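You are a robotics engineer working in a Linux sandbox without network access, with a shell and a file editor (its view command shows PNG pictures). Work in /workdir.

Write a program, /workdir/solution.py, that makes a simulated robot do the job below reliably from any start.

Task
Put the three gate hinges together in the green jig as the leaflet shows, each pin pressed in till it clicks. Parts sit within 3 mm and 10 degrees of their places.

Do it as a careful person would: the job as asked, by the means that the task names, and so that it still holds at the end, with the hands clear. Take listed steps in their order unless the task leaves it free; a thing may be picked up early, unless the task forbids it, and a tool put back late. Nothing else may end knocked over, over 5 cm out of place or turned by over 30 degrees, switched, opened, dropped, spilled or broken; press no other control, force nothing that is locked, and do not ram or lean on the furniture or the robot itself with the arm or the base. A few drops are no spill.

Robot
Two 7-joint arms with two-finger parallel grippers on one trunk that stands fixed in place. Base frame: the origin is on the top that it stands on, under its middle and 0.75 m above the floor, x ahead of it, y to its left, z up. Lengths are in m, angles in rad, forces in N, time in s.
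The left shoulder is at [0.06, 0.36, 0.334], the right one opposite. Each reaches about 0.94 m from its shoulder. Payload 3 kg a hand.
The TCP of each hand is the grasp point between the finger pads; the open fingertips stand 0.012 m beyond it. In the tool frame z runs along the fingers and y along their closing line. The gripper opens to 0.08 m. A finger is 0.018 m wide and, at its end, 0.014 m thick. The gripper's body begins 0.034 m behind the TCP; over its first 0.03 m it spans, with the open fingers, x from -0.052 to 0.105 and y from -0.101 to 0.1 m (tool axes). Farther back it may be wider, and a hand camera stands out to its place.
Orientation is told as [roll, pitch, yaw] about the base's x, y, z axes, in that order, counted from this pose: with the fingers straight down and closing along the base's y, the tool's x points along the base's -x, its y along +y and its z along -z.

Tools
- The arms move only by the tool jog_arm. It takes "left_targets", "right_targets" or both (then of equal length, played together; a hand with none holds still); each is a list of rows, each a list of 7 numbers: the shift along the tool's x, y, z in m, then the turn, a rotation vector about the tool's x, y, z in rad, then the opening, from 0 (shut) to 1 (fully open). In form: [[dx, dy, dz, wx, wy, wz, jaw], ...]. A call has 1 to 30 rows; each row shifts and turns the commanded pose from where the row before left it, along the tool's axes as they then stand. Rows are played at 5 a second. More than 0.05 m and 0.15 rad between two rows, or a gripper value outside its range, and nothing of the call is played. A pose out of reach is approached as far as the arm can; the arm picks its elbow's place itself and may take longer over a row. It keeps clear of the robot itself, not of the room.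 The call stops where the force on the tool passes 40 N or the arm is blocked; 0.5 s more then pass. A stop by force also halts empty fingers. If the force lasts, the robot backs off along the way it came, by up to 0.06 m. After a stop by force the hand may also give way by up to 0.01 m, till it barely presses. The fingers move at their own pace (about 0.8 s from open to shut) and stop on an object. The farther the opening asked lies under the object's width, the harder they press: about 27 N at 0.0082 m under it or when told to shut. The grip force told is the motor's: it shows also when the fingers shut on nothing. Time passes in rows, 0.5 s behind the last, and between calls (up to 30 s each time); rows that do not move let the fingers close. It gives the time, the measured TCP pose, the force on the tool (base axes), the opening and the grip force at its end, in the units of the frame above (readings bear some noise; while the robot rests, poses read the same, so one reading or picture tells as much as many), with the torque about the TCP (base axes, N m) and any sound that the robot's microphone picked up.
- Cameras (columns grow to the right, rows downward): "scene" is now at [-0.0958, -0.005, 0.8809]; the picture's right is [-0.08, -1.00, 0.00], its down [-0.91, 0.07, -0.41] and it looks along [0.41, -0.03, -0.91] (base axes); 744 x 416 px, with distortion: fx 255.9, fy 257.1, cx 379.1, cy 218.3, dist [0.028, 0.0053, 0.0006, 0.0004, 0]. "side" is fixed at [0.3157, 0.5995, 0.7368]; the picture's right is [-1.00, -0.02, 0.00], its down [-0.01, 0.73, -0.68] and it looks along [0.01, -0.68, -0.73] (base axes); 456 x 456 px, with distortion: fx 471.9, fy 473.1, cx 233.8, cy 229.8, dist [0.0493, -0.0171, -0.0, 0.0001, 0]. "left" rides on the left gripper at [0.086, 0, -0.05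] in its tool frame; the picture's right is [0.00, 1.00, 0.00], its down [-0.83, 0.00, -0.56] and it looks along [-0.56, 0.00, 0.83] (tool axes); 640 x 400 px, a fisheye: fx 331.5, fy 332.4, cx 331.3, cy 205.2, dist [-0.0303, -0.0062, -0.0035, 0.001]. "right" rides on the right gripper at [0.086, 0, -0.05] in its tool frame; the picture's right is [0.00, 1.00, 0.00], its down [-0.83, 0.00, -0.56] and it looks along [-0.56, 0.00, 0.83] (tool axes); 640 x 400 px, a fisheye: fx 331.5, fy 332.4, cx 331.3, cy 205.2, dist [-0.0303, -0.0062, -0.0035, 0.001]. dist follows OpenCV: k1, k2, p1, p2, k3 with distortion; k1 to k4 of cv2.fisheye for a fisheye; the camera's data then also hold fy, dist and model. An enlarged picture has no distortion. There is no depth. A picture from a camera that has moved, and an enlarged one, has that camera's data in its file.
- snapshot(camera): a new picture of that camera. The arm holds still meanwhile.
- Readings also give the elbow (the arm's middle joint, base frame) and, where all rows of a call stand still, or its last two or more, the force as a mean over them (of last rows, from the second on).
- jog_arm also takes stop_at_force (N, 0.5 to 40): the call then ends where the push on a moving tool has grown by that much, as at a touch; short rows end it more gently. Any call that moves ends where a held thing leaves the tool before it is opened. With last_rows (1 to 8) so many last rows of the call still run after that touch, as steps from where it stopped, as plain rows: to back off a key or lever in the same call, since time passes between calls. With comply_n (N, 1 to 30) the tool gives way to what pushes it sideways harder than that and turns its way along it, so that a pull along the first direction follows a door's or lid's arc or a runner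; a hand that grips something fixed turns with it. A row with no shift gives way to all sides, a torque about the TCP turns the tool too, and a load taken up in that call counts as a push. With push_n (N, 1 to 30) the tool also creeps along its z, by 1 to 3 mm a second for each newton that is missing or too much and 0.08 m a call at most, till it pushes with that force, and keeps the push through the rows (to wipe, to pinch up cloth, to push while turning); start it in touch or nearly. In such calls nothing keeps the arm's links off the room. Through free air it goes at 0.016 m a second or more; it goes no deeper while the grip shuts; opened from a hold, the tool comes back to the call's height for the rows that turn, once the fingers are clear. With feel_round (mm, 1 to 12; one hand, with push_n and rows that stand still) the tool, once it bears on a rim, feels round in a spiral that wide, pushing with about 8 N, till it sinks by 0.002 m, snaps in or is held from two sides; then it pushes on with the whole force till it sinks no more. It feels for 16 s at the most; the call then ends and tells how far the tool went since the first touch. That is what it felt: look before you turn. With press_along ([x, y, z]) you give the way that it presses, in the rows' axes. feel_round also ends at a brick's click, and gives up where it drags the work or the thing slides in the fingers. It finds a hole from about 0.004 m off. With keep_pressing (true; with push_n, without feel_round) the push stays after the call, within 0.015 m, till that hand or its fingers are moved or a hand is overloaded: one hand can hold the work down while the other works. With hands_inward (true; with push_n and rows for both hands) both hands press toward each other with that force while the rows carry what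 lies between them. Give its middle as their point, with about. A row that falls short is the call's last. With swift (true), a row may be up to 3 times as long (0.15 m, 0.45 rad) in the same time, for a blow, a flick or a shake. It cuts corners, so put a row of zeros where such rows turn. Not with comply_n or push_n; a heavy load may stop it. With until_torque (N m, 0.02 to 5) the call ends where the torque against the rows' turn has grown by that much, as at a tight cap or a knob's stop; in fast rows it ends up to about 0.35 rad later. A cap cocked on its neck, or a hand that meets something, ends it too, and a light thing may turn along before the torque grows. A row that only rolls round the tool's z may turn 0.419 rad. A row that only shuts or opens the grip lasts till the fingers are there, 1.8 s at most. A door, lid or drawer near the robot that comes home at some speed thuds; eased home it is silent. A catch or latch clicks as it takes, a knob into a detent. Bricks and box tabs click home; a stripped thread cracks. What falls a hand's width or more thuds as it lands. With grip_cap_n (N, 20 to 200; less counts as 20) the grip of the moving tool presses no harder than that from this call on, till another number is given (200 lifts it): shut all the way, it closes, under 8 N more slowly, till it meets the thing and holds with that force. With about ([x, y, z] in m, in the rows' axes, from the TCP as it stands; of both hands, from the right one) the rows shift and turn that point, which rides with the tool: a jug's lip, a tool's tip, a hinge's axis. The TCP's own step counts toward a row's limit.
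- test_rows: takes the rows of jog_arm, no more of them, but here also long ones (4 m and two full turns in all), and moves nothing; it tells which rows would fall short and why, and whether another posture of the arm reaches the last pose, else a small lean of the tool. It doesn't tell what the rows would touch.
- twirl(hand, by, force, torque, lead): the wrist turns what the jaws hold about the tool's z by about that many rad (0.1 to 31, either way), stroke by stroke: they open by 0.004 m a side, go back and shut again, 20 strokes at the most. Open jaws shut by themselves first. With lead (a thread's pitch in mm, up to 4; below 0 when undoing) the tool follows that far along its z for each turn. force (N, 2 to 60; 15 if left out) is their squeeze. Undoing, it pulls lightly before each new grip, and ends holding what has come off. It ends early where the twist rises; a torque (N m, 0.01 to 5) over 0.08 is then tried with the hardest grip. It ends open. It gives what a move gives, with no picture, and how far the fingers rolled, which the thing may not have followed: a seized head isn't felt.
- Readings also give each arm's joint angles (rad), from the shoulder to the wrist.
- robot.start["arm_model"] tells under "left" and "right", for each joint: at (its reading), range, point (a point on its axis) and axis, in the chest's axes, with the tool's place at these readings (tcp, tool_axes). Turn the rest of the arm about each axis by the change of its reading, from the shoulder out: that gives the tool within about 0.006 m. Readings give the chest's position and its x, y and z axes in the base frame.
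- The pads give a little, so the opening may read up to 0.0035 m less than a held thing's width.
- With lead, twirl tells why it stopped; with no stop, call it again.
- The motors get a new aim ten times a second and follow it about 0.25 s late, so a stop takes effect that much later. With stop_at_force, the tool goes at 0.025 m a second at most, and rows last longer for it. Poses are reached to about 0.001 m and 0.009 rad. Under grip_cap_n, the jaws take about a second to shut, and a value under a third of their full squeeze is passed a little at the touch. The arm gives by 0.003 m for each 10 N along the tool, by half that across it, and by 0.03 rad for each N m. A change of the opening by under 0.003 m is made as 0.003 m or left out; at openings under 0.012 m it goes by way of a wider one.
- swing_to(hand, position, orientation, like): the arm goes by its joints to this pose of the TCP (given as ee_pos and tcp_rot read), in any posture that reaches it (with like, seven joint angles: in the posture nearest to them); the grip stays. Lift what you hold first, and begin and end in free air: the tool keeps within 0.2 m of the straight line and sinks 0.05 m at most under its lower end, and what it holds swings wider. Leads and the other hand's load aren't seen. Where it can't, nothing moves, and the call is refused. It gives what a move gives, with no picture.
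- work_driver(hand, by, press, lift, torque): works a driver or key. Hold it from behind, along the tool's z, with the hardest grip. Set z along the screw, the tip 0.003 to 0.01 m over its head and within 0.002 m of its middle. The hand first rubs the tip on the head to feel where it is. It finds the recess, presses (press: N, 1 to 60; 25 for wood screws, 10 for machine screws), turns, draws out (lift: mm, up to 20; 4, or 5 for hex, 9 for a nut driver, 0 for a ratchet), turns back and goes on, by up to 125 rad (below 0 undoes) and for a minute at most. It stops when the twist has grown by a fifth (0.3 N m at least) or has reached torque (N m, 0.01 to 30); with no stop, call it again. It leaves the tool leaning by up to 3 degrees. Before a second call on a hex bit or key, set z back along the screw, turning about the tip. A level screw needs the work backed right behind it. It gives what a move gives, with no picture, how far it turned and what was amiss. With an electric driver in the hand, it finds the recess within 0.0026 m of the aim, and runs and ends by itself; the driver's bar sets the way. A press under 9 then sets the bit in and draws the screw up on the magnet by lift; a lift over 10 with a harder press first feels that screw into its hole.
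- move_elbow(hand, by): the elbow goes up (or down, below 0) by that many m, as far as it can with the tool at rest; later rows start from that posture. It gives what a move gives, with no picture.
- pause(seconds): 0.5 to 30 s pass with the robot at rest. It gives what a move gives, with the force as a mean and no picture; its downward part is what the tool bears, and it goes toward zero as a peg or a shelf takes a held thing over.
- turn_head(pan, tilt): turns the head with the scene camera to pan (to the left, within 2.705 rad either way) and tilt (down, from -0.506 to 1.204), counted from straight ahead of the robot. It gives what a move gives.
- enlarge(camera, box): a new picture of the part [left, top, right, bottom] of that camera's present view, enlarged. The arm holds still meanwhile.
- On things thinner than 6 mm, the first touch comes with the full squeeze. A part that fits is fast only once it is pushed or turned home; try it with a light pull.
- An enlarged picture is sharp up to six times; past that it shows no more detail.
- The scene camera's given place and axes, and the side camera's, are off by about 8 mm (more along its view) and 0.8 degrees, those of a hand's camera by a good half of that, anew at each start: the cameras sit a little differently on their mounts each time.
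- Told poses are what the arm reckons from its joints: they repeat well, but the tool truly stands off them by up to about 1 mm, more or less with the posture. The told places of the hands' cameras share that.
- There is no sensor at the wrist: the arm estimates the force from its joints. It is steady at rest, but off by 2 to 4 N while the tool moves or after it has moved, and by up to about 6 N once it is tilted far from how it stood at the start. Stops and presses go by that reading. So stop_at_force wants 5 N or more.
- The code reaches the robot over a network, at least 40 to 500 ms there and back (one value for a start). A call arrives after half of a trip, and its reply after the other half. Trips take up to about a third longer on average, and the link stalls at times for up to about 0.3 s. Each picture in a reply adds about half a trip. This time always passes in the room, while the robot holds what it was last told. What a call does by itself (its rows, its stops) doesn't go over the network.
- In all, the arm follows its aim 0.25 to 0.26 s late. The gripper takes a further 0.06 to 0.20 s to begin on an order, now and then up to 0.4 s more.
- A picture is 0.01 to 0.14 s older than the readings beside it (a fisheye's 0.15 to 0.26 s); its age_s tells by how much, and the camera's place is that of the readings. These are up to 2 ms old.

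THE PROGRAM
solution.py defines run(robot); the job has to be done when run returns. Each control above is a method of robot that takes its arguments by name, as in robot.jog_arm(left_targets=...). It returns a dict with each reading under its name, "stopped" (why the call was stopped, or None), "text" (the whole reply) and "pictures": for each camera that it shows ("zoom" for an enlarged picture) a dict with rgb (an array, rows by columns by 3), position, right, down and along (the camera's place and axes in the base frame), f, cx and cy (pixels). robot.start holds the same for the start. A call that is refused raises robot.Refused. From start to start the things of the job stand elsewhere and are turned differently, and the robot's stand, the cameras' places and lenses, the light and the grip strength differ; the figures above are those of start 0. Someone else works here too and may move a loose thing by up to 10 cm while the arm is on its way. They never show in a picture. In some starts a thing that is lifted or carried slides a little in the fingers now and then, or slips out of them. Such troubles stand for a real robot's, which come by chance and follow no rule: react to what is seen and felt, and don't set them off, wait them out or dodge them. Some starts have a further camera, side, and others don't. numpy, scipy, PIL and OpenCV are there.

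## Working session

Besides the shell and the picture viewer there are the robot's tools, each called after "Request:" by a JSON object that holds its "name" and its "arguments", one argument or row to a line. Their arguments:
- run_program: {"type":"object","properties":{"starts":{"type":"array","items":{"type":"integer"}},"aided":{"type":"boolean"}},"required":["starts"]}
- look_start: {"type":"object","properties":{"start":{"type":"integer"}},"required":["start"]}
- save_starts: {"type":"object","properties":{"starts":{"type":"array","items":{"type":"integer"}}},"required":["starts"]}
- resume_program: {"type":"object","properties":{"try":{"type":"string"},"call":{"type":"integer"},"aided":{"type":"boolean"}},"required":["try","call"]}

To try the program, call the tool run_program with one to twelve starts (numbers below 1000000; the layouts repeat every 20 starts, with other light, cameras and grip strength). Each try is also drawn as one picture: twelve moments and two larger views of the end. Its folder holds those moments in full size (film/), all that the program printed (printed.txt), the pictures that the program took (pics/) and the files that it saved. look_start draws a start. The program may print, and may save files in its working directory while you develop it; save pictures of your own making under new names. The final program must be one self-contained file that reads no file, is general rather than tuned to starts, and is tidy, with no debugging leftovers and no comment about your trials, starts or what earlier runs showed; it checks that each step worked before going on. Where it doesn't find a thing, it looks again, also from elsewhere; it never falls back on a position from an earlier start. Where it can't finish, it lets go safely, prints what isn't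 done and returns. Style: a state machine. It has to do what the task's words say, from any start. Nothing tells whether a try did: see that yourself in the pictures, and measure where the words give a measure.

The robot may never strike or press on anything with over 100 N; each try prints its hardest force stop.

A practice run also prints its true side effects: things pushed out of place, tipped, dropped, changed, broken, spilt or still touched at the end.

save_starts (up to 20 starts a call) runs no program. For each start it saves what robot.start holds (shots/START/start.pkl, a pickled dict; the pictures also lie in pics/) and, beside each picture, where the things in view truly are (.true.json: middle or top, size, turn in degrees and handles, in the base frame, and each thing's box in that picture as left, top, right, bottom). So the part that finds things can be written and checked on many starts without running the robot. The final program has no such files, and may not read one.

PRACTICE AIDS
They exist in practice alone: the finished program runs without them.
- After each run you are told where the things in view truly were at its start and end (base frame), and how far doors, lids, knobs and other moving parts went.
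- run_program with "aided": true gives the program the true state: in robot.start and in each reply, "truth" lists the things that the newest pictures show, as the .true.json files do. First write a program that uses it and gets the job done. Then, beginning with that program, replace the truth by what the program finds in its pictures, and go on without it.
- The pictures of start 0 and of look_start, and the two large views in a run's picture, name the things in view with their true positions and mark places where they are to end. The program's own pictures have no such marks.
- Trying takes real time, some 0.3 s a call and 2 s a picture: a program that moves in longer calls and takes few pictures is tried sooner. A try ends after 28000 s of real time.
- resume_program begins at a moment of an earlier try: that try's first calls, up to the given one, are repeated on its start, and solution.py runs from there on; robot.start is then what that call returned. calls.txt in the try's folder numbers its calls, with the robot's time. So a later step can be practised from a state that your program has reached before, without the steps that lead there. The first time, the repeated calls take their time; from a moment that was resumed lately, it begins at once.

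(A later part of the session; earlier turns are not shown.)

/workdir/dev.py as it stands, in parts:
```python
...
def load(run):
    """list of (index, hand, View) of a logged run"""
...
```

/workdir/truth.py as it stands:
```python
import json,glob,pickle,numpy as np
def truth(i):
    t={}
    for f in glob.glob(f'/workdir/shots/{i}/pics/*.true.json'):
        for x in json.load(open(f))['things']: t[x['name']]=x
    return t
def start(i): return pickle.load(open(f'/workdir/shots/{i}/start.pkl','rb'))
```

```bash
cd /workdir && awk '/===== medium lower/,/===== large lower/' runs/016_start5/printed.txt | cut -c1-230; awk '/===== small lower/,/===== medium lower/' runs/016_start7/printed.txt | cut -c1-230; grep -n -B8 -A14 "11.8" runs/016_start9/printed.txt | cut -c1-230
```

```text
===== medium lower leaf
# grip right 0 cost 0.87 slack 19
  [86] 98s jog_arm r  p[0.4756, -0.3603, 0.5416] r[0.002, -0.042, -0.002] F[-0.8, -0.8, 1.3] w0.0382 
  [87] 100s swing_to l  p[0.4481, 0.091, 0.4255] r[-0.131, 0.017, -0.384] F[-1.1, -0.1, -0.8] w0.031 dq 0.02 
  [88] 101s swing_to l  p[0.4791, 0.3743, 0.5325] r[-0.133, -0.024, -0.028] F[0.9, -0.5, -0.6] w0.031 dq 0.02 
  [89] 104s swing_to r  p[0.3421, 0.0781, 0.4844] r[-0.138, 0.222, 1.443] F[-0.4, -1.4, -0.9] w0.0382 dq 0.05 
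  [90] 107s swing_to r  p[0.2294, 0.3194, 0.1016] r[0.0, 0.002, 3.138] F[0.8, -1.0, 0.2] w0.0382 dq 0.03 
  [91] 108s pause r {'seconds': 0.5} p[0.2295, 0.3194, 0.1016] r[0.0, 0.002, 3.138] F[0.8, -1.0, 0.3] w0.0382 
# stored [0.6 -0.2 -0.2 | -0.0 0.0 -0.2] q 0.63
  [93] 111s jog_arm r {'stop_at_force': 8} p[0.2304, 0.3205, 0.0524] r[0.0, 0.002, 3.136] F[-2.1, -0.2, 1.3] w0.0382 
# stored [-0.6 0.2 0.8 | 0.0 -0.0 0.0] q 0.54
# grip miss [-0.9 -0.5 0.2 | 0.0 0.1 0.1]
  [95] 112s jog_arm r  p[0.2305, 0.3205, 0.0527] r[0.0, 0.002, -3.138] F[-1.8, 0.1, 1.1] w0.0228 
  [96] 114s jog_arm r  p[0.2308, 0.3202, 0.1023] r[0.0, 0.002, -3.138] F[-1.4, -0.6, 0.2] w0.0 stopped in row 6 (right hand): the held thing left the tool
# held [0.3 0.1 0.3 | 0.1 -0.4 -2.7] q 0.28 at [-0.4 0.7 0.4 | 0.0 0.0 0.0]
# held [-0.6 0.2 0.6 | 0.2 -0.0 -0.4] q 0.39 at [-1.1 1.1 1.0 | 0.0 0.0 0.0]
# LOST lift medium lower leaf {'name': 'medium lower leaf', 'centre': [0.252, 0.321, 0.036], 'size': [0.024, 0.073, 0.049], 'yaw': -87.0, 'tilt': 0, 'foot_top_z': [0.011, 0.06]}
# TROUBLE medium lower leaf lost
  [100] 116s jog_arm r  p[0.2307, 0.3202, 0.1022] r[0.0, 0.002, -3.136] F[-1.3, -0.6, 0.3] w0.04 
  [101] 117s pause r {'seconds': 1.0} p[0.2307, 0.3202, 0.1022] r[0.0, 0.002, -3.136] F[-1.4, -0.6, 0.2] w0.04 
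  [104] 122s swing_to r  p[0.2999, 0.3198, 0.2404] r[0.0, 0.595, -0.403] F[-0.4, -1.7, 1.7] w0.04 dq 0.04 
  [105] 123s pause r {'seconds': 0.5} p[0.3, 0.3196, 0.2402] r[0.0, 0.595, -0.401] F[-0.6, -1.6, 1.5] w0.04 
# NOW {'name': 'medium lower leaf', 'centre': [0.252, 0.321, 0.036], 'size': [0.024, 0.073, 0.049], 'yaw': -87.0, 'tilt': 0, 'foot_top_z': [0.011, 0.06]}
===== medium lower leaf
# grip right 0 cost 0.40 slack 15
  [108] 125s jog_arm r  p[0.3, 0.3197, 0.2402] r[0.0, 0.595, -0.401] F[-0.6, -1.7, 1.5] w0.037 
  [109] 130s swing_to r  p[0.2279, 0.3195, 0.102] r[-0.005, -0.002, -3.088] F[-0.9, -0.5, 0.9] w0.037 dq 0.02 
  [110] 131s pause r {'seconds': 0.5} p[0.2277, 0.3196, 0.102] r[-0.002, -0.002, -3.089] F[-0.6, 0.1, 1.0] w0.037 
# stored [-0.1 -0.3 -0.1 | -0.0 0.0 0.1] q 0.61
  [112] 133s jog_arm r {'stop_at_force': 8} p[0.2274, 0.3195, 0.0514] r[-0.002, -0.002, -3.089] F[-1.2, -1.2, 1.9] w0.037 
# stored [0.0 -0.5 0.0 | -0.0 0.0 -0.0] q 0.57
# grip miss [0.1 -0.5 0.5 | -0.1 -0.1 0.1]
  [114] 135s jog_arm r  p[0.2279, 0.3195, 0.0518] r[-0.002, -0.002, -3.089] F[-0.6, -1.0, 1.6] w0.0228 
  [115] 137s jog_arm r  p[0.2281, 0.3191, 0.1019] r[-0.002, -0.003, -3.089] F[0.0, -1.0, -2.1] w0.0228 
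# held [0.3 -0.4 0.0 | 0.1 -0.5 0.0] q 0.57 at [0.3 0.2 -0.1 | 0.0 0.0 0.0]
  [117] 140s swing_to r  p[0.4032, 0.2321, 0.3212] r[-0.208, -0.271, 1.543] F[-2.1, -0.1, 0.4] w0.0228 dq 0.00 
  [118] 143s swing_to r  p[0.2548, -0.0187, 0.0913] r[-0.004, 0.004, -0.218] F[-0.1, -1.3, -1.7] w0.0228 dq 0.07 
  [119] 144s pause r {'seconds': 0.5} p[0.2549, -0.0186, 0.0913] r[-0.004, 0.004, -0.218] F[-0.2, -1.2, -1.6] w0.0228 
# held [0.1 0.0 -0.0 | -0.1 -0.3 -0.2] q 0.58 at [0.6 0.1 -0.1 | 0.0 0.0 0.0]
# jig [1.0 0.7 -0.1 | 0.0 0.0 -0.0] q 0.76
  [122] 145s jog_arm r  p[0.2568, -0.0177, 0.0744] r[0.002, 0.014, -0.227] F[-0.1, -0.7, -1.2] w0.0228 
# above miss [0.4 0.0 -0.3 | 0.3 -0.0 -0.3]
  [123] 148s jog_arm r {'stop_at_force': 10} p[0.2569, -0.0175, 0.0526] r[-0.005, 0.011, -0.218] F[-1.2, -0.7, 0.3] w0.0228 
# in miss 10 [0.5 0.2 -0.1 | -0.2 -0.1 0.2]
  [125] 149s jog_arm r  p[0.2567, -0.0174, 0.0515] r[-0.006, 0.014, -0.218] F[-1.1, -1.2, 0.2] w0.0338 
  [126] 150s jog_arm r  p[0.2557, -0.018, 0.0914] r[-0.006, 0.014, -0.218] F[1.7, -1.2, 1.4] w0.0338 
# SEATED [-0.2 -0.7 -0.3 | 0.0 0.0 0.4] q 0.69 {'name': 'medium lower leaf', 'centre': [0.231, -0.013, 0.037], 'size': [0.024, 0.073, 0.049], 'yaw': 78.0, 'tilt': 0, 'foot_top_z': [0.012, 0.061]}
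===== large lower leaf
===== small lower leaf
# grip right 0 cost 0.58 slack 18
  [60] 81s jog_arm r  p[0.4752, -0.36, 0.5415] r[0.002, -0.04, -0.002] F[-2.2, -1.1, 0.1] w0.0353 
  [61] 83s swing_to l  p[0.4753, 0.3599, 0.5423] r[-0.003, -0.045, -0.003] F[-1.1, 3.0, -0.4] w0.08 dq 0.01 
  [62] 86s swing_to r  p[0.3353, 0.0604, 0.4826] r[-0.124, 0.121, 1.345] F[-0.7, -0.7, 0.3] w0.0353 dq 0.00 
  [63] 88s swing_to r  p[0.2093, 0.2253, 0.0955] r[0.002, 0.003, 2.932] F[-0.4, -0.9, 0.5] w0.0353 dq 0.01 
  [64] 89s pause r {'seconds': 0.5} p[0.2097, 0.2252, 0.0955] r[-0.002, 0.002, 2.932] F[-0.5, -0.6, 0.1] w0.0353 
# stored [0.1 -0.2 -0.3 | 0.1 0.0 0.1] q 0.76
  [66] 93s jog_arm r {'stop_at_force': 8} p[0.2073, 0.2269, 0.0444] r[0.003, -0.005, 2.934] F[-1.9, -2.1, 0.2] w0.0353 
# stored [-0.3 0.2 0.1 | -0.0 0.0 0.2] q 0.67
# grip miss [1.0 -0.7 0.4 | 0.1 -0.3 0.2]
  [68] 95s jog_arm r  p[0.2074, 0.2269, 0.0445] r[0.002, -0.005, 2.934] F[-1.9, -2.3, 0.2] w0.0199 
  [69] 97s jog_arm r  p[0.2074, 0.2269, 0.0944] r[0.002, -0.005, 2.934] F[-1.6, -1.2, -3.0] w0.0199 
# held [-0.1 -0.5 -0.1 | -0.3 -0.3 0.1] q 0.68 at [1.1 -0.2 -0.4 | 0.0 0.0 0.0]
  [71] 100s swing_to r  p[0.2371, 0.178, 0.0982] r[-0.032, -0.04, 2.124] F[-0.2, -1.1, -2.5] w0.0199 dq 0.01 
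  [72] 102s swing_to r  p[0.3185, -0.0679, 0.0839] r[-0.004, -0.002, 0.115] F[-1.3, -0.8, 0.5] w0.0 dq 0.20 stopped (right hand): the held thing left the tool
# stopped (right hand): the held thing left the tool; the commanded pose is now the measured one
  [73] 104s swing_to r  p[0.3188, -0.1004, 0.0836] r[0.0, 0.0, -0.167] F[0.1, -1.7, -0.4] w0.0 dq 0.06 
  [74] 105s pause r {'seconds': 0.5} p[0.3187, -0.1003, 0.0834] r[0.0, 0.0, -0.166] F[0.2, -1.8, -0.5] w0.0 
# held [0.1 0.0 0.6 | -0.0 -0.2 0.8] q 0.16 at [1.4 -0.2 0.2 | 0.0 0.0 0.0]
# held [4.1 0.1 13.9 | 0.1 -3.8 -0.8] q 0.21 at [7.8 -0.1 14.2 | 0.0 0.0 0.0]
# LOST carry small lower leaf {'name': 'small lower leaf', 'centre': [0.295, -0.053, 0.033], 'size': [0.021, 0.063, 0.042], 'yaw': 107.0, 'tilt': 0, 'foot_top_z': [0.012, 0.054]}
# TROUBLE small lower leaf lost
  [78] 108s jog_arm r  p[0.3187, -0.1003, 0.0834] r[0.0, 0.0, -0.175] F[0.1, -1.4, 0.0] w0.0401 
  [79] 110s pause r {'seconds': 1.0} p[0.3187, -0.1003, 0.0834] r[0.0, 0.0, -0.175] F[0.1, -1.3, 0.0] w0.0401 
  [82] 113s swing_to r  p[0.3448, -0.0472, 0.2801] r[0.002, 0.595, 0.405] F[-3.3, -0.9, -1.9] w0.0401 dq 0.09 
  [83] 115s pause r {'seconds': 0.5} p[0.3449, -0.0471, 0.2798] r[0.0, 0.595, 0.403] F[-3.3, -0.9, -1.8] w0.0401 
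# NOW {'name': 'small lower leaf', 'centre': [0.295, -0.053, 0.033], 'size': [0.021, 0.063, 0.042], 'yaw': 107.0, 'tilt': 0, 'foot_top_z': [0.012, 0.054]}
===== small lower leaf
# grip right 0 cost 0.28 slack 54
  [86] 117s jog_arm r  p[0.345, -0.0471, 0.2798] r[0.002, 0.604, 0.403] F[-3.2, -1.5, -1.7] w0.035 
  [87] 119s swing_to r  p[0.315, -0.0469, 0.0961] r[0.001, 0.0, 0.297] F[-0.5, -0.1, 0.3] w0.035 dq 0.09 
  [88] 121s pause r {'seconds': 0.5} p[0.3152, -0.0468, 0.0963] r[0.0, 0.0, 0.295] F[-0.5, -0.2, 0.4] w0.035 
# stored [0.6 0.3 -0.1 | 0.1 0.0 0.1] q 0.64
  [90] 124s jog_arm r {'stop_at_force': 8} p[0.3152, -0.0469, 0.0457] r[0.0, 0.0, 0.295] F[-0.7, -0.4, 0.7] w0.035 
# stored [0.2 -0.1 -0.0 | 0.1 0.0 -0.0] q 0.67
# grip miss [0.6 0.1 0.2 | 0.0 0.0 0.1]
  [92] 126s jog_arm r  p[0.3153, -0.0468, 0.0455] r[0.0, 0.002, 0.295] F[-1.4, -0.8, 2.8] w0.0199 
  [93] 128s jog_arm r  p[0.3156, -0.047, 0.0953] r[0.0, 0.0, 0.295] F[-1.1, -0.4, -3.3] w0.0199 
# held [-0.1 -0.1 0.0 | 0.0 -0.6 0.1] q 0.70 at [-0.2 -0.2 -0.4 | 0.0 0.0 0.0]
  [95] 130s swing_to r  p[0.3175, -0.1008, 0.0831] r[-0.005, 0.011, -0.171] F[-1.5, -0.6, -1.4] w0.0199 dq 0.04 
  [96] 131s pause r {'seconds': 0.5} p[0.3176, -0.1007, 0.0836] r[-0.005, 0.01, -0.167] F[-0.7, -1.0, -1.4] w0.0199 
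# held [-0.0 -0.0 -0.0 | 0.1 -0.1 0.0] q 0.70 at [-0.2 -0.2 -0.4 | 0.0 0.0 0.0]
# jig [0.0 -0.0 -0.1 | 0.0 0.0 0.1] q 0.75
  [99] 133s jog_arm r  p[0.3178, -0.1005, 0.0673] r[0.003, 0.014, -0.169] F[-0.4, -0.8, -0.5] w0.0199 
# above miss [0.0 0.1 -0.2 | 0.1 -0.1 -0.1]
  [100] 136s jog_arm r {'stop_at_force': 10} p[0.3181, -0.1003, 0.0458] r[0.003, 0.014, -0.168] F[-1.2, -2.3, 1.5] w0.0199 
# in miss 10 [0.3 0.3 0.3 | 0.1 -0.1 -0.1]
  [102] 138s jog_arm r  p[0.318, -0.1001, 0.0446] r[0.003, 0.014, -0.168] F[-1.1, -1.4, 1.4] w0.031 
  [103] 139s jog_arm r  p[0.3173, -0.1007, 0.0837] r[0.0, 0.019, -0.167] F[0.3, -0.9, -0.8] w0.031 
# SEATED [0.1 0.6 -0.3 | -0.1 0.2 0.1] q 0.69 {'name': 'small lower leaf', 'centre': [0.297, -0.097, 0.033], 'size': [0.021, 0.063, 0.042], 'yaw': 80.0, 'tilt': 0, 'foot_top_z': [0.012, 0.054]}
===== medium lower leaf
33-# cal [-2.1 -0.1 -2.0 | -0.0 0.4 -0.1] 0.5486345500762243 0.7594145323254972
34-  [49] 66s swing_to l  p[0.3227, 0.024, 0.1402] r[-0.002, 0.0, -2.047] F[1.2, -0.1, -0.1] w0.08 dq 0.06 
35-  [50] 67s pause l {'seconds': 0.5} p[0.3228, 0.024, 0.1403] r[-0.002, 0.0, -2.049] F[1.3, 0.0, 0.0] w0.08 
36-# cal [0.6 -2.4 -2.7 | -0.3 -0.0 -0.1] 0.6077133220172248 0.7680530843613439
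37-# mount left [-0.9 0.5 -3.3 | 0.2 -0.1 -0.1] jig [0.4 0.4 -0.0 | 0.0 0.0 -0.0] rest 0.34490703116581334
38-  [54] 72s swing_to l  p[0.32, 0.2998, 0.2003] r[0.001, 0.599, 0.002] F[0.2, -0.3, -3.7] w0.08 dq 0.02 
39-  [55] 73s pause l {'seconds': 0.5} p[0.3201, 0.2996, 0.2001] r[0.002, 0.599, -0.002] F[0.2, -0.2, -3.7] w0.08 
40-  [57] 75s swing_to l  p[0.3197, 0.12, 0.1999] r[0.002, 0.595, -0.001] F[0.6, 0.2, -2.8] w0.08 dq 0.02 
41:  [58] 76s pause l {'seconds': 0.5} p[0.3197, 0.1198, 0.2001] r[-0.002, 0.595, -0.002] F[0.5, 0.1, -2.9] w0.08 
42-===== small lower leaf
43-# grip right 0 cost 0.70 slack 21
44-  [60] 78s jog_arm r  p[0.4752, -0.3599, 0.5417] r[-0.002, -0.043, 0.002] F[-0.5, 0.7, 1.3] w0.0355 
45-  [61] 81s swing_to l  p[0.4759, 0.3603, 0.5422] r[-0.004, -0.04, 0.0] F[-0.2, -0.2, 0.0] w0.08 dq 0.00 
46-  [62] 84s swing_to r  p[0.3822, 0.0613, 0.3436] r[0.009, -0.045, 2.152] F[-0.8, -0.3, -0.6] w0.0355 dq 0.09 
47-  [63] 87s swing_to r  p[0.2119, 0.1689, 0.0951] r[0.0, 0.0, 3.07] F[0.1, 0.8, 1.2] w0.0355 dq 0.05 
48-  [64] 88s pause r {'seconds': 0.5} p[0.2119, 0.1689, 0.0954] r[0.0, 0.0, 3.07] F[0.0, 0.7, 1.2] w0.0355 
49-# stored [-0.4 0.4 0.0 | -0.0 0.0 -0.3] q 0.67
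50-  [66] 91s jog_arm r {'stop_at_force': 8} p[0.2118, 0.1704, 0.0445] r[0.0, 0.0, 3.07] F[0.2, 0.2, 1.0] w0.0355 
51-# stored [-0.1 -0.3 0.0 | 0.1 0.0 0.2] q 0.62
52-# grip miss [-0.3 -0.9 0.6 | 0.0 0.0 0.0]
53-  [68] 93s jog_arm r  p[0.2117, 0.1704, 0.0447] r[0.0, 0.0, 3.07] F[0.0, 0.1, 1.1] w0.0198 
54-  [69] 95s jog_arm r  p[0.2125, 0.1706, 0.0946] r[0.0, 0.0, 3.07] F[-1.6, -0.3, 0.8] w0.0 stopped in row 6 (right hand): the held thing left the tool
55-# held [0.3 -0.0 1.0 | -0.0 -1.2 -1.8] q 0.21 at [0.9 0.9 0.6 | 0.0 0.0 0.0]
56:# held [1.4 -0.6 11.8 | -1.0 -6.0 1.6] q 0.27 at [5.9 -0.2 12.6 | 0.0 0.0 0.0]
57-# LOST lift small lower leaf {'name': 'small lower leaf', 'centre': [0.233, 0.169, 0.032], 'size': [0.021, 0.063, 0.042], 'yaw': -94.0, 'tilt': 0, 'foot_top_z': [0.011, 0.053]}
58-# TROUBLE small lower leaf lost
59-  [73] 97s jog_arm r  p[0.2126, 0.1706, 0.0944] r[0.0, 0.0, 3.07] F[-1.5, -0.3, 0.7] w0.04 
60-  [74] 99s pause r {'seconds': 1.0} p[0.2126, 0.1706, 0.0945] r[0.0, 0.0, 3.07] F[-1.6, -0.3, 0.7] w0.04 
61-  [77] 104s swing_to r  p[0.2999, 0.1704, 0.2402] r[-0.003, 0.601, 0.394] F[-1.2, 0.4, 0.0] w0.04 dq 0.01 
62-  [78] 105s pause r {'seconds': 0.5} p[0.3, 0.1703, 0.2402] r[-0.003, 0.601, 0.396] F[-1.3, 0.5, 0.1] w0.04 
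63-# NOW {'name': 'small lower leaf', 'centre': [0.233, 0.169, 0.032], 'size': [0.021, 0.063, 0.042], 'yaw': -94.0, 'tilt': 0, 'foot_top_z': [0.011, 0.053]}
64-===== small lower leaf
65-# grip right 0 cost 0.28 slack 18
66-  [81] 107s jog_arm r  p[0.3, 0.1703, 0.2402] r[-0.003, 0.601, 0.396] F[-1.3, 0.5, 0.1] w0.0349 
67-  [82] 111s swing_to r  p[0.2119, 0.1704, 0.0956] r[0.003, 0.004, 3.074] F[-0.9, 1.1, 0.8] w0.0349 dq 0.05 
68-  [83] 112s pause r {'seconds': 0.5} p[0.2118, 0.1704, 0.0955] r[0.003, 0.002, 3.072] F[-0.9, 1.1, 0.9] w0.0349 
69-# stored [-0.7 0.7 -0.2 | 0.1 0.0 -0.1] q 0.69
70-  [85] 115s jog_arm r {'stop_at_force': 8} p[0.2113, 0.1712, 0.0436] r[-0.005, -0.004, 3.072] F[-0.7, 0.8, 1.3] w0.0349 
--
179-# base small lower leaf [0.0 -0.6 -0.0 | 0.2 0.0 0.4] q 0.74
180-  [180] 235s jog_arm l  p[0.4066, 0.0452, 0.1082] r[-0.003, -0.009, 0.607] F[0.3, -0.1, -1.1] w0.0109 
181-# above miss [0.1 -0.1 0.3 | 0.2 0.2 -0.1]
182-  [181] 238s jog_arm l {'stop_at_force': 10} p[0.4066, 0.0452, 0.0851] r[-0.009, -0.008, 0.614] F[-0.7, 0.7, 0.3] w0.0109 stopped in row 13 (left hand): the force on the tool changed by as much as was asked
183-# in miss 10 [0.1 -0.1 5.2 | -0.2 0.0 0.3]
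184-  [182] 240s jog_arm l {'push_n': 16} p[0.4069, 0.045, 0.0795] r[-0.009, -0.007, 0.614] F[-4.4, 4.8, 15.3] w0.0109 heard: snap
185-# pressed 16 [0.4 -0.3 -0.4 | -0.2 0.1 0.3]
186-  [184] 243s jog_arm l  p[0.4068, 0.045, 0.0794] r[-0.011, -0.008, 0.614] F[0.3, 0.0, 0.2] w0.0221 
187:  [185] 244s jog_arm l  p[0.4067, 0.0456, 0.1178] r[-0.002, -0.011, 0.604] F[-0.2, 0.0, 0.7] w0.0221 
188-# SEATED [0.3 -0.2 -0.3 | 0.2 0.2 0.0] q 0.82 {'name': 'small hinge pin', 'centre': [0.407, 0.045, 0.058], 'size': [0.012, 0.012, 0.052], 'yaw': 35.0, 'tilt': 0, 'foot_top_z': [0.032, 0.084]}
189-===== medium pin
190-# grip left 0 cost 0.23 slack 16
191-  [187] 246s jog_arm l  p[0.4068, 0.0454, 0.1175] r[-0.002, -0.01, 0.606] F[-0.4, -0.1, 0.6] w0.0282 
192-  [188] 247s swing_to l  p[0.4062, -0.046, 0.1704] r[-0.042, -0.072, 0.321] F[0.4, 0.6, 0.3] w0.0282 dq 0.05 
193-  [189] 250s swing_to l  p[0.2806, -0.3485, 0.1064] r[0.005, 0.0, -0.314] F[-0.5, 0.2, 1.2] w0.0282 dq 0.02 
194-  [190] 251s pause l {'seconds': 0.5} p[0.2809, -0.3484, 0.1067] r[0.003, 0.0, -0.314] F[-0.4, 0.2, 1.3] w0.0282 
195-# stored [-0.6 0.2 -0.3 | 0.0 0.1 -0.0] q 0.85
196-  [192] 254s jog_arm l {'stop_at_force': 8} p[0.2801, -0.348, 0.0575] r[-0.004, 0.0, -0.314] F[-0.8, 1.1, 0.8] w0.0282 
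197-# stored [0.0 -0.0 -0.2 | 0.1 0.1 0.0] q 0.69
198-# grip miss [0.6 0.1 -0.9 | 0.2 -0.1 -0.0]
199-  [194] 256s jog_arm l  p[0.2801, -0.3478, 0.0566] r[-0.004, 0.0, -0.314] F[-0.7, 1.2, 0.8] w0.0141 
200-  [195] 258s jog_arm l  p[0.2804, -0.3472, 0.1066] r[-0.004, 0.0, -0.314] F[1.0, 0.0, -0.7] w0.0141 
201-# held [-0.1 -0.0 0.2 | 0.0 -0.2 0.0] q 0.70 at [-0.4 0.1 0.2 | 0.0 0.0 0.0]
```

```bash
cd /workdir && cat > scan.py <<'E'
import pickle,sys,numpy as np
for run in sys.argv[1:]:
    L=pickle.load(open(f'{run}/log.pkl','rb')); last={}; t=0; print('==',run, list(L[0][2]['pictures']))
    for i,(n,k,r) in enumerate(L):
        t=r.get('time_s',t)
        if r.get('stopped') and 'left the tool' in r['stopped']: print('  SLIP',i,t,n)
        for x in r.get('truth',[]):
            c=np.array(x['centre']); nm=x['name']
            if nm in last:
                d=c-last[nm][0]
                if (np.linalg.norm(d[:2])>.004 and abs(d[2])<.003 and x['foot_top_z'][0]<.03) : print('  ',i,'%.0fs'%t,nm,last[nm],'->',c,x['yaw'],x['tilt'])
            last[nm]=(c,x['yaw'],i)
E
python3 scan.py runs/01[56]_start*; grep -hE "LOST|MOVED|NOT THERE|NOW|40 N|free way|in miss 1[48]|heard: [^s]" runs/016_start{9,10,8}/printed.txt | cut -c1-200
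```

```text
== runs/015_start0 ['scene', 'right', 'left', 'side']
== runs/015_start1 ['scene', 'right', 'left', 'side']
== runs/015_start2 ['scene', 'right', 'left', 'side']
== runs/016_start10 ['scene', 'right', 'left', 'side']
== runs/016_start3 ['scene', 'right', 'left', 'side']
== runs/016_start4 ['scene', 'right', 'left', 'side']
== runs/016_start5 ['scene', 'right', 'left', 'side']
  SLIP 96 114.1 jog_arm
== runs/016_start6 ['scene', 'right', 'left', 'side']
== runs/016_start7 ['scene', 'right', 'left', 'side']
  SLIP 72 102.4 swing_to
== runs/016_start8 ['scene', 'right', 'left', 'side']
== runs/016_start9 ['scene', 'right', 'left', 'side']
  SLIP 69 94.8 jog_arm
  SLIP 155 206.9 jog_arm
# LOST lift small lower leaf {'name': 'small lower leaf', 'centre': [0.233, 0.169, 0.032], 'size': [0.021, 0.063, 0.042], 'yaw': -94.0, 'tilt': 0, 'foot_top_z': [0.011, 0.053]}
# NOW {'name': 'small lower leaf', 'centre': [0.233, 0.169, 0.032], 'size': [0.021, 0.063, 0.042], 'yaw': -94.0, 'tilt': 0, 'foot_top_z': [0.011, 0.053]}
# LOST lift small pin {'name': 'small hinge pin', 'centre': [0.284, -0.288, 0.037], 'size': [0.012, 0.012, 0.052], 'yaw': 0.0, 'tilt': 0, 'foot_top_z': [0.011, 0.063]}
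# NOW {'name': 'small hinge pin', 'centre': [0.284, -0.288, 0.037], 'size': [0.012, 0.012, 0.052], 'yaw': 0.0, 'tilt': 0, 'foot_top_z': [0.011, 0.063]}
# in miss 14 [0.4 -0.4 6.6 | -0.3 0.0 -0.1]
# in miss 18 [0.7 -0.4 6.6 | -0.3 -0.2 0.3]
# in miss 14 [0.7 0.5 24.7 | 0.2 0.2 0.0]
# in miss 18 [1.2 -0.7 25.8 | -0.2 -0.1 0.0]
# in miss 14 [0.7 -0.2 28.6 | 0.3 0.3 -0.0]
# in miss 18 [-0.1 -0.8 -0.3 | -0.1 -0.1 -0.0]
# in miss 14 [0.4 -0.1 24.4 | 0.1 0.3 -0.0]
# in miss 18 [0.8 0.1 23.9 | 0.1 0.3 -0.0]
```

```bash
cd /workdir && for f in runs/016_start*/printed.txt; do awk -v f=$f '/=====/{name=$0; buf=""} {if ($0 ~ /^# (held|jig|base|above|in miss|grip [lr]|SEATED)/) buf=buf"\n   "substr($0,1,100)} /in miss 14/{flag=1} /SEATED/{if(flag) print f, name, buf; flag=0}' $f; done | head -150
```

```text
runs/016_start3/printed.txt ===== medium washer 
   # grip left 3 cost 0.83 slack 15
   # held [-0.3 -0.1 -0.3 | -0.0 0.7 0.0] q 0.58 at [-0.3 -0.3 7.3 | 0.0 0.0 0.0]
   # held [-0.1 -0.0 0.1 | -0.0 -0.2 0.0] q 0.57 at [-0.4 -0.3 7.4 | 0.0 0.0 0.0]
   # jig [-0.2 0.0 0.0 | 0.0 -0.0 -0.0] q 0.67
   # base medium pin [0.2 -0.0 0.2 | 0.1 0.2 0.0] q 0.72
   # above miss [-0.2 -0.9 -0.0 | -0.2 0.1 -0.2]
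   # in miss 10 [0.3 -0.1 29.0 | -0.2 0.1 -0.2]
   # in miss 14 [0.5 0.3 4.2 | 0.2 -0.4 0.3]
   # SEATED [0.1 -0.0 0.2 | -0.0 0.1 0.0] q 0.52 {'name': 'medium nylon washer', 'centre': [0.267, -0.0
runs/016_start4/printed.txt ===== large washer 
   # grip left 0 cost 0.24 slack 15
   # held [0.0 -0.2 0.1 | 0.0 0.4 -0.0] q 0.55 at [-0.0 0.1 7.4 | 0.0 0.0 0.0]
   # held [0.0 -0.0 -0.1 | 0.0 0.2 -0.0] q 0.53 at [-0.0 0.1 7.3 | 0.0 0.0 0.0]
   # jig [0.3 0.1 -0.2 | 0.0 -0.0 -0.1] q 0.52
   # base large pin [0.2 -0.4 0.6 | 0.4 0.2 0.0] q 0.60
   # above miss [0.1 0.1 -0.3 | 0.2 0.0 -0.3]
   # in miss 10 [0.5 -0.4 28.7 | -0.3 0.0 -0.2]
   # in miss 14 [-0.4 0.3 3.3 | 0.2 0.0 0.2]
   # SEATED [-0.3 0.1 0.2 | 0.1 -0.0 0.0] q 0.53 {'name': 'large nylon washer', 'centre': [0.348, -0.00
runs/016_start5/printed.txt ===== medium washer 
   # grip left 1 cost 0.64 slack 15
   # held [0.3 0.3 0.2 | 0.1 0.3 -0.0] q 0.55 at [0.0 -0.2 8.4 | 0.0 0.0 0.0]
   # held [-0.3 0.1 0.2 | 0.0 0.5 -0.0] q 0.59 at [-0.2 -0.1 8.6 | 0.0 0.0 0.0]
   # jig [-0.1 0.3 0.1 | 0.0 -0.0 -0.0] q 0.69
   # base medium pin [-0.3 -0.1 0.3 | -0.0 -0.2 -0.0] q 0.82
   # above miss [-0.0 0.1 -0.4 | 0.0 -0.0 0.1]
   # in miss 10 [0.4 -0.6 26.8 | 0.0 -0.0 0.1]
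   # in miss 14 [-0.1 -0.4 22.2 | 0.0 -0.0 0.1]
   # in miss 18 [-0.4 0.5 3.7 | 0.0 -0.0 0.1]
   # SEATED [0.2 0.2 0.5 | -0.0 -0.1 -0.0] q 0.50 {'name': 'medium nylon washer', 'centre': [0.255, -0.
runs/016_start5/printed.txt ===== large washer 
   # grip left 1 cost 0.61 slack 15
   # held [0.2 0.3 0.2 | 0.0 -0.0 -0.0] q 0.48 at [0.1 -0.4 7.3 | 0.0 0.0 0.0]
   # held [-0.0 0.1 0.0 | 0.0 0.2 -0.0] q 0.52 at [0.1 -0.2 7.3 | 0.0 0.0 0.0]
   # jig [-0.1 -0.1 -0.0 | 0.1 -0.0 -0.0] q 0.45
   # base large pin [-0.1 -0.1 -0.1 | 0.1 -0.1 -0.0] q 0.73
   # above miss [-0.4 -0.2 0.0 | 0.4 0.0 0.3]
   # in miss 10 [0.5 -0.1 28.8 | -0.1 0.1 -0.1]
   # in miss 14 [0.3 -0.2 3.9 | -0.0 0.1 -0.1]
   # SEATED [-0.3 -0.1 -0.3 | 0.1 -0.1 -0.0] q 0.52 {'name': 'large nylon washer', 'centre': [0.272, 0.
runs/016_start6/printed.txt ===== small washer 
   # grip right 5 cost 2.80 slack 10
   # held [0.0 -0.1 -0.2 | -0.1 0.8 0.0] q 0.59 at [-3.4 -0.1 7.4 | 0.0 0.0 0.0]
   # held [0.0 -0.0 0.0 | -0.0 0.4 0.0] q 0.56 at [-3.4 -0.1 7.5 | 0.0 0.0 0.0]
   # jig [0.5 -0.1 -0.3 | -0.0 -0.1 -0.1] q 0.66
   # base small pin [-0.1 0.1 -0.2 | 0.0 -0.1 0.0] q 0.76
   # above miss [-0.8 -0.2 0.4 | -0.0 -0.1 0.3]
   # in miss 10 [0.6 0.4 6.2 | 0.0 -0.1 -0.2]
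   # in miss 14 [0.7 0.1 6.1 | 0.3 -0.0 -0.3]
   # in miss 18 [0.9 0.4 5.9 | 0.1 -0.1 0.3]
   # SEATED [0.0 0.4 -0.2 | 0.0 0.0 0.0] q 0.55 {'name': 'small nylon washer', 'centre': [0.12, -0.058,
runs/016_start7/printed.txt ===== small washer 
   # grip left 1 cost 0.87 slack 14
   # held [-0.2 0.0 0.1 | -0.1 0.2 0.0] q 0.59 at [-0.8 0.0 7.6 | 0.0 0.0 0.0]
   # held [-0.1 -0.0 0.2 | -0.0 0.7 0.0] q 0.60 at [-1.0 0.0 7.8 | 0.0 0.0 0.0]
   # jig [-0.1 0.0 -0.1 | 0.0 -0.0 -0.0] q 0.79
   # base small pin [-0.3 0.1 0.1 | -0.0 -0.1 -0.0] q 0.76
   # above miss [-0.8 0.4 -0.8 | -0.0 -0.0 0.0]
   # in miss 10 [1.1 -0.8 28.0 | -0.0 -0.0 0.0]
   # in miss 14 [-0.2 0.3 3.3 | -0.0 -0.0 0.0]
   # SEATED [0.0 -0.1 0.8 | 0.0 -0.1 -0.0] q 0.55 {'name': 'small nylon washer', 'centre': [0.317, -0.1
runs/016_start8/printed.txt ===== large washer 
   # grip right 1 cost 1.64 slack 18
   # held [-0.3 -0.1 0.6 | 0.0 -0.2 -0.0] q 0.59 at [-0.7 0.3 8.1 | 0.0 0.0 0.0]
   # held [-0.3 -0.0 0.3 | 0.0 0.7 -0.0] q 0.57 at [-1.0 0.2 8.4 | 0.0 0.0 0.0]
   # jig [1.3 -0.4 -0.2 | 0.0 0.0 0.1] q 0.61
   # base large pin [0.2 0.1 -0.4 | -0.1 0.3 0.0] q 0.67
   # above miss [-0.2 -0.1 0.4 | -0.0 -0.2 -0.1]
   # in miss 10 [0.6 -0.0 26.6 | 0.1 0.3 -0.0]
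   # in miss 14 [0.4 -0.1 24.4 | 0.1 0.3 -0.0]
   # in miss 18 [0.8 0.1 23.9 | 0.1 0.3 -0.0]
   # SEATED [0.3 -0.1 -3.9 | 0.0 0.1 0.0] q 0.51 {'name': 'large nylon washer', 'centre': [0.367, -0.27
runs/016_start9/printed.txt ===== small washer 
   # grip left 6 cost 1.45 slack 16
   # held [0.1 -0.0 0.5 | 0.1 -0.5 -0.0] q 0.56 at [-5.2 0.6 7.9 | 0.0 0.0 0.0]
   # held [-0.1 -0.2 -0.0 | -0.0 0.6 0.0] q 0.56 at [-5.4 0.4 7.9 | 0.0 0.0 0.0]
   # jig [0.0 -0.1 -0.1 | 0.0 0.1 0.0] q 0.54
   # base small pin [-0.1 -0.3 -0.4 | 0.2 -0.0 -0.0] q 0.71
   # above miss [0.4 -0.0 -0.1 | -0.1 -0.0 -0.5]
   # in miss 10 [-0.5 -0.0 7.1 | 0.4 0.3 -0.1]
   # in miss 14 [0.4 -0.4 6.6 | -0.3 0.0 -0.1]
   # in miss 18 [0.7 -0.4 6.6 | -0.3 -0.2 0.3]
   # SEATED [0.2 -0.2 -0.5 | -0.1 0.1 0.0] q 0.53 {'name': 'small nylon washer', 'centre': [0.407, 0.04
runs/016_start9/printed.txt ===== medium washer 
   # grip left 0 cost 0.22 slack 17
   # held [-0.4 -0.0 0.8 | -0.1 0.4 0.0] q 0.57 at [-0.8 -0.0 7.5 | 0.0 0.0 0.0]
   # held [-0.5 0.1 0.3 | -0.1 -0.3 0.0] q 0.61 at [-1.3 0.0 7.8 | 0.0 0.0 0.0]
   # jig [0.1 -0.3 -0.1 | 0.0 0.1 -0.1] q 0.65
   # base medium pin [-0.1 -0.4 -0.5 | 0.3 0.1 -0.0] q 0.81
   # above miss [-0.0 -0.3 -0.2 | -0.2 -0.1 0.0]
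   # in miss 10 [0.3 0.6 24.8 | 0.2 0.2 0.0]
   # in miss 14 [0.7 0.5 24.7 | 0.2 0.2 0.0]
   # in miss 18 [1.2 -0.7 25.8 | -0.2 -0.1 0.0]
   # SEATED [0.7 0.1 -3.5 | -0.1 0.1 0.0] q 0.50 {'name': 'medium nylon washer', 'centre': [0.323, 0.03
runs/016_start9/printed.txt ===== medium upper leaf 
   # grip left 3 cost 0.33 slack 16
   # held [-0.0 0.1 -0.1 | -0.0 0.0 0.0] q 0.71 at [-0.5 0.1 0.3 | 0.0 0.0 0.0]
   # held [0.1 -0.1 -0.1 | 0.0 -0.1 0.1] q 0.67 at [-0.3 0.0 0.2 | 0.0 0.0 0.0]
   # jig [-0.0 0.0 -0.3 | 0.0 0.0 0.0] q 0.66
   # base medium pin [-0.1 0.1 0.0 | -0.0 -0.0 0.0] q 0.47
   # above miss [-0.2 -0.2 -0.3 | 0.1 0.1 -0.0]
   # in miss 10 [-0.3 0.3 28.9 | -0.3 -0.2 -0.0]
   # in miss 14 [0.7 -0.2 28.6 | 0.3 0.3 -0.0]
   # in miss 18 [-0.1 -0.8 -0.3 | -0.1 -0.1 -0.0]
   # SEATED [-0.3 -0.1 0.1 | -0.3 -0.0 -0.3] q 0.63 {'name': 'medium upper leaf', 'centre': [0.32, 0.06
```

```bash
cd /workdir && cat > t15.py <<'E'
from dev import *
import sys
ims=[]
for run in sys.argv[1:]:
    V,told,L=load(run); V=[v for v in V if v.fisheye is not None and v.i<60]
    V=V[:4]+V[7:9]+V[12:14]
    ims+=[np.clip(v.image,0,255).astype(np.uint8) for v in V]
W=np.concatenate([np.concatenate(ims[i:i+2],1) for i in range(0,len(ims),2)],0)
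cv2.imwrite('pics/z.png',W[...,::-1])
E
python3 t15.py 016_start8
```

```text
(no output)
```

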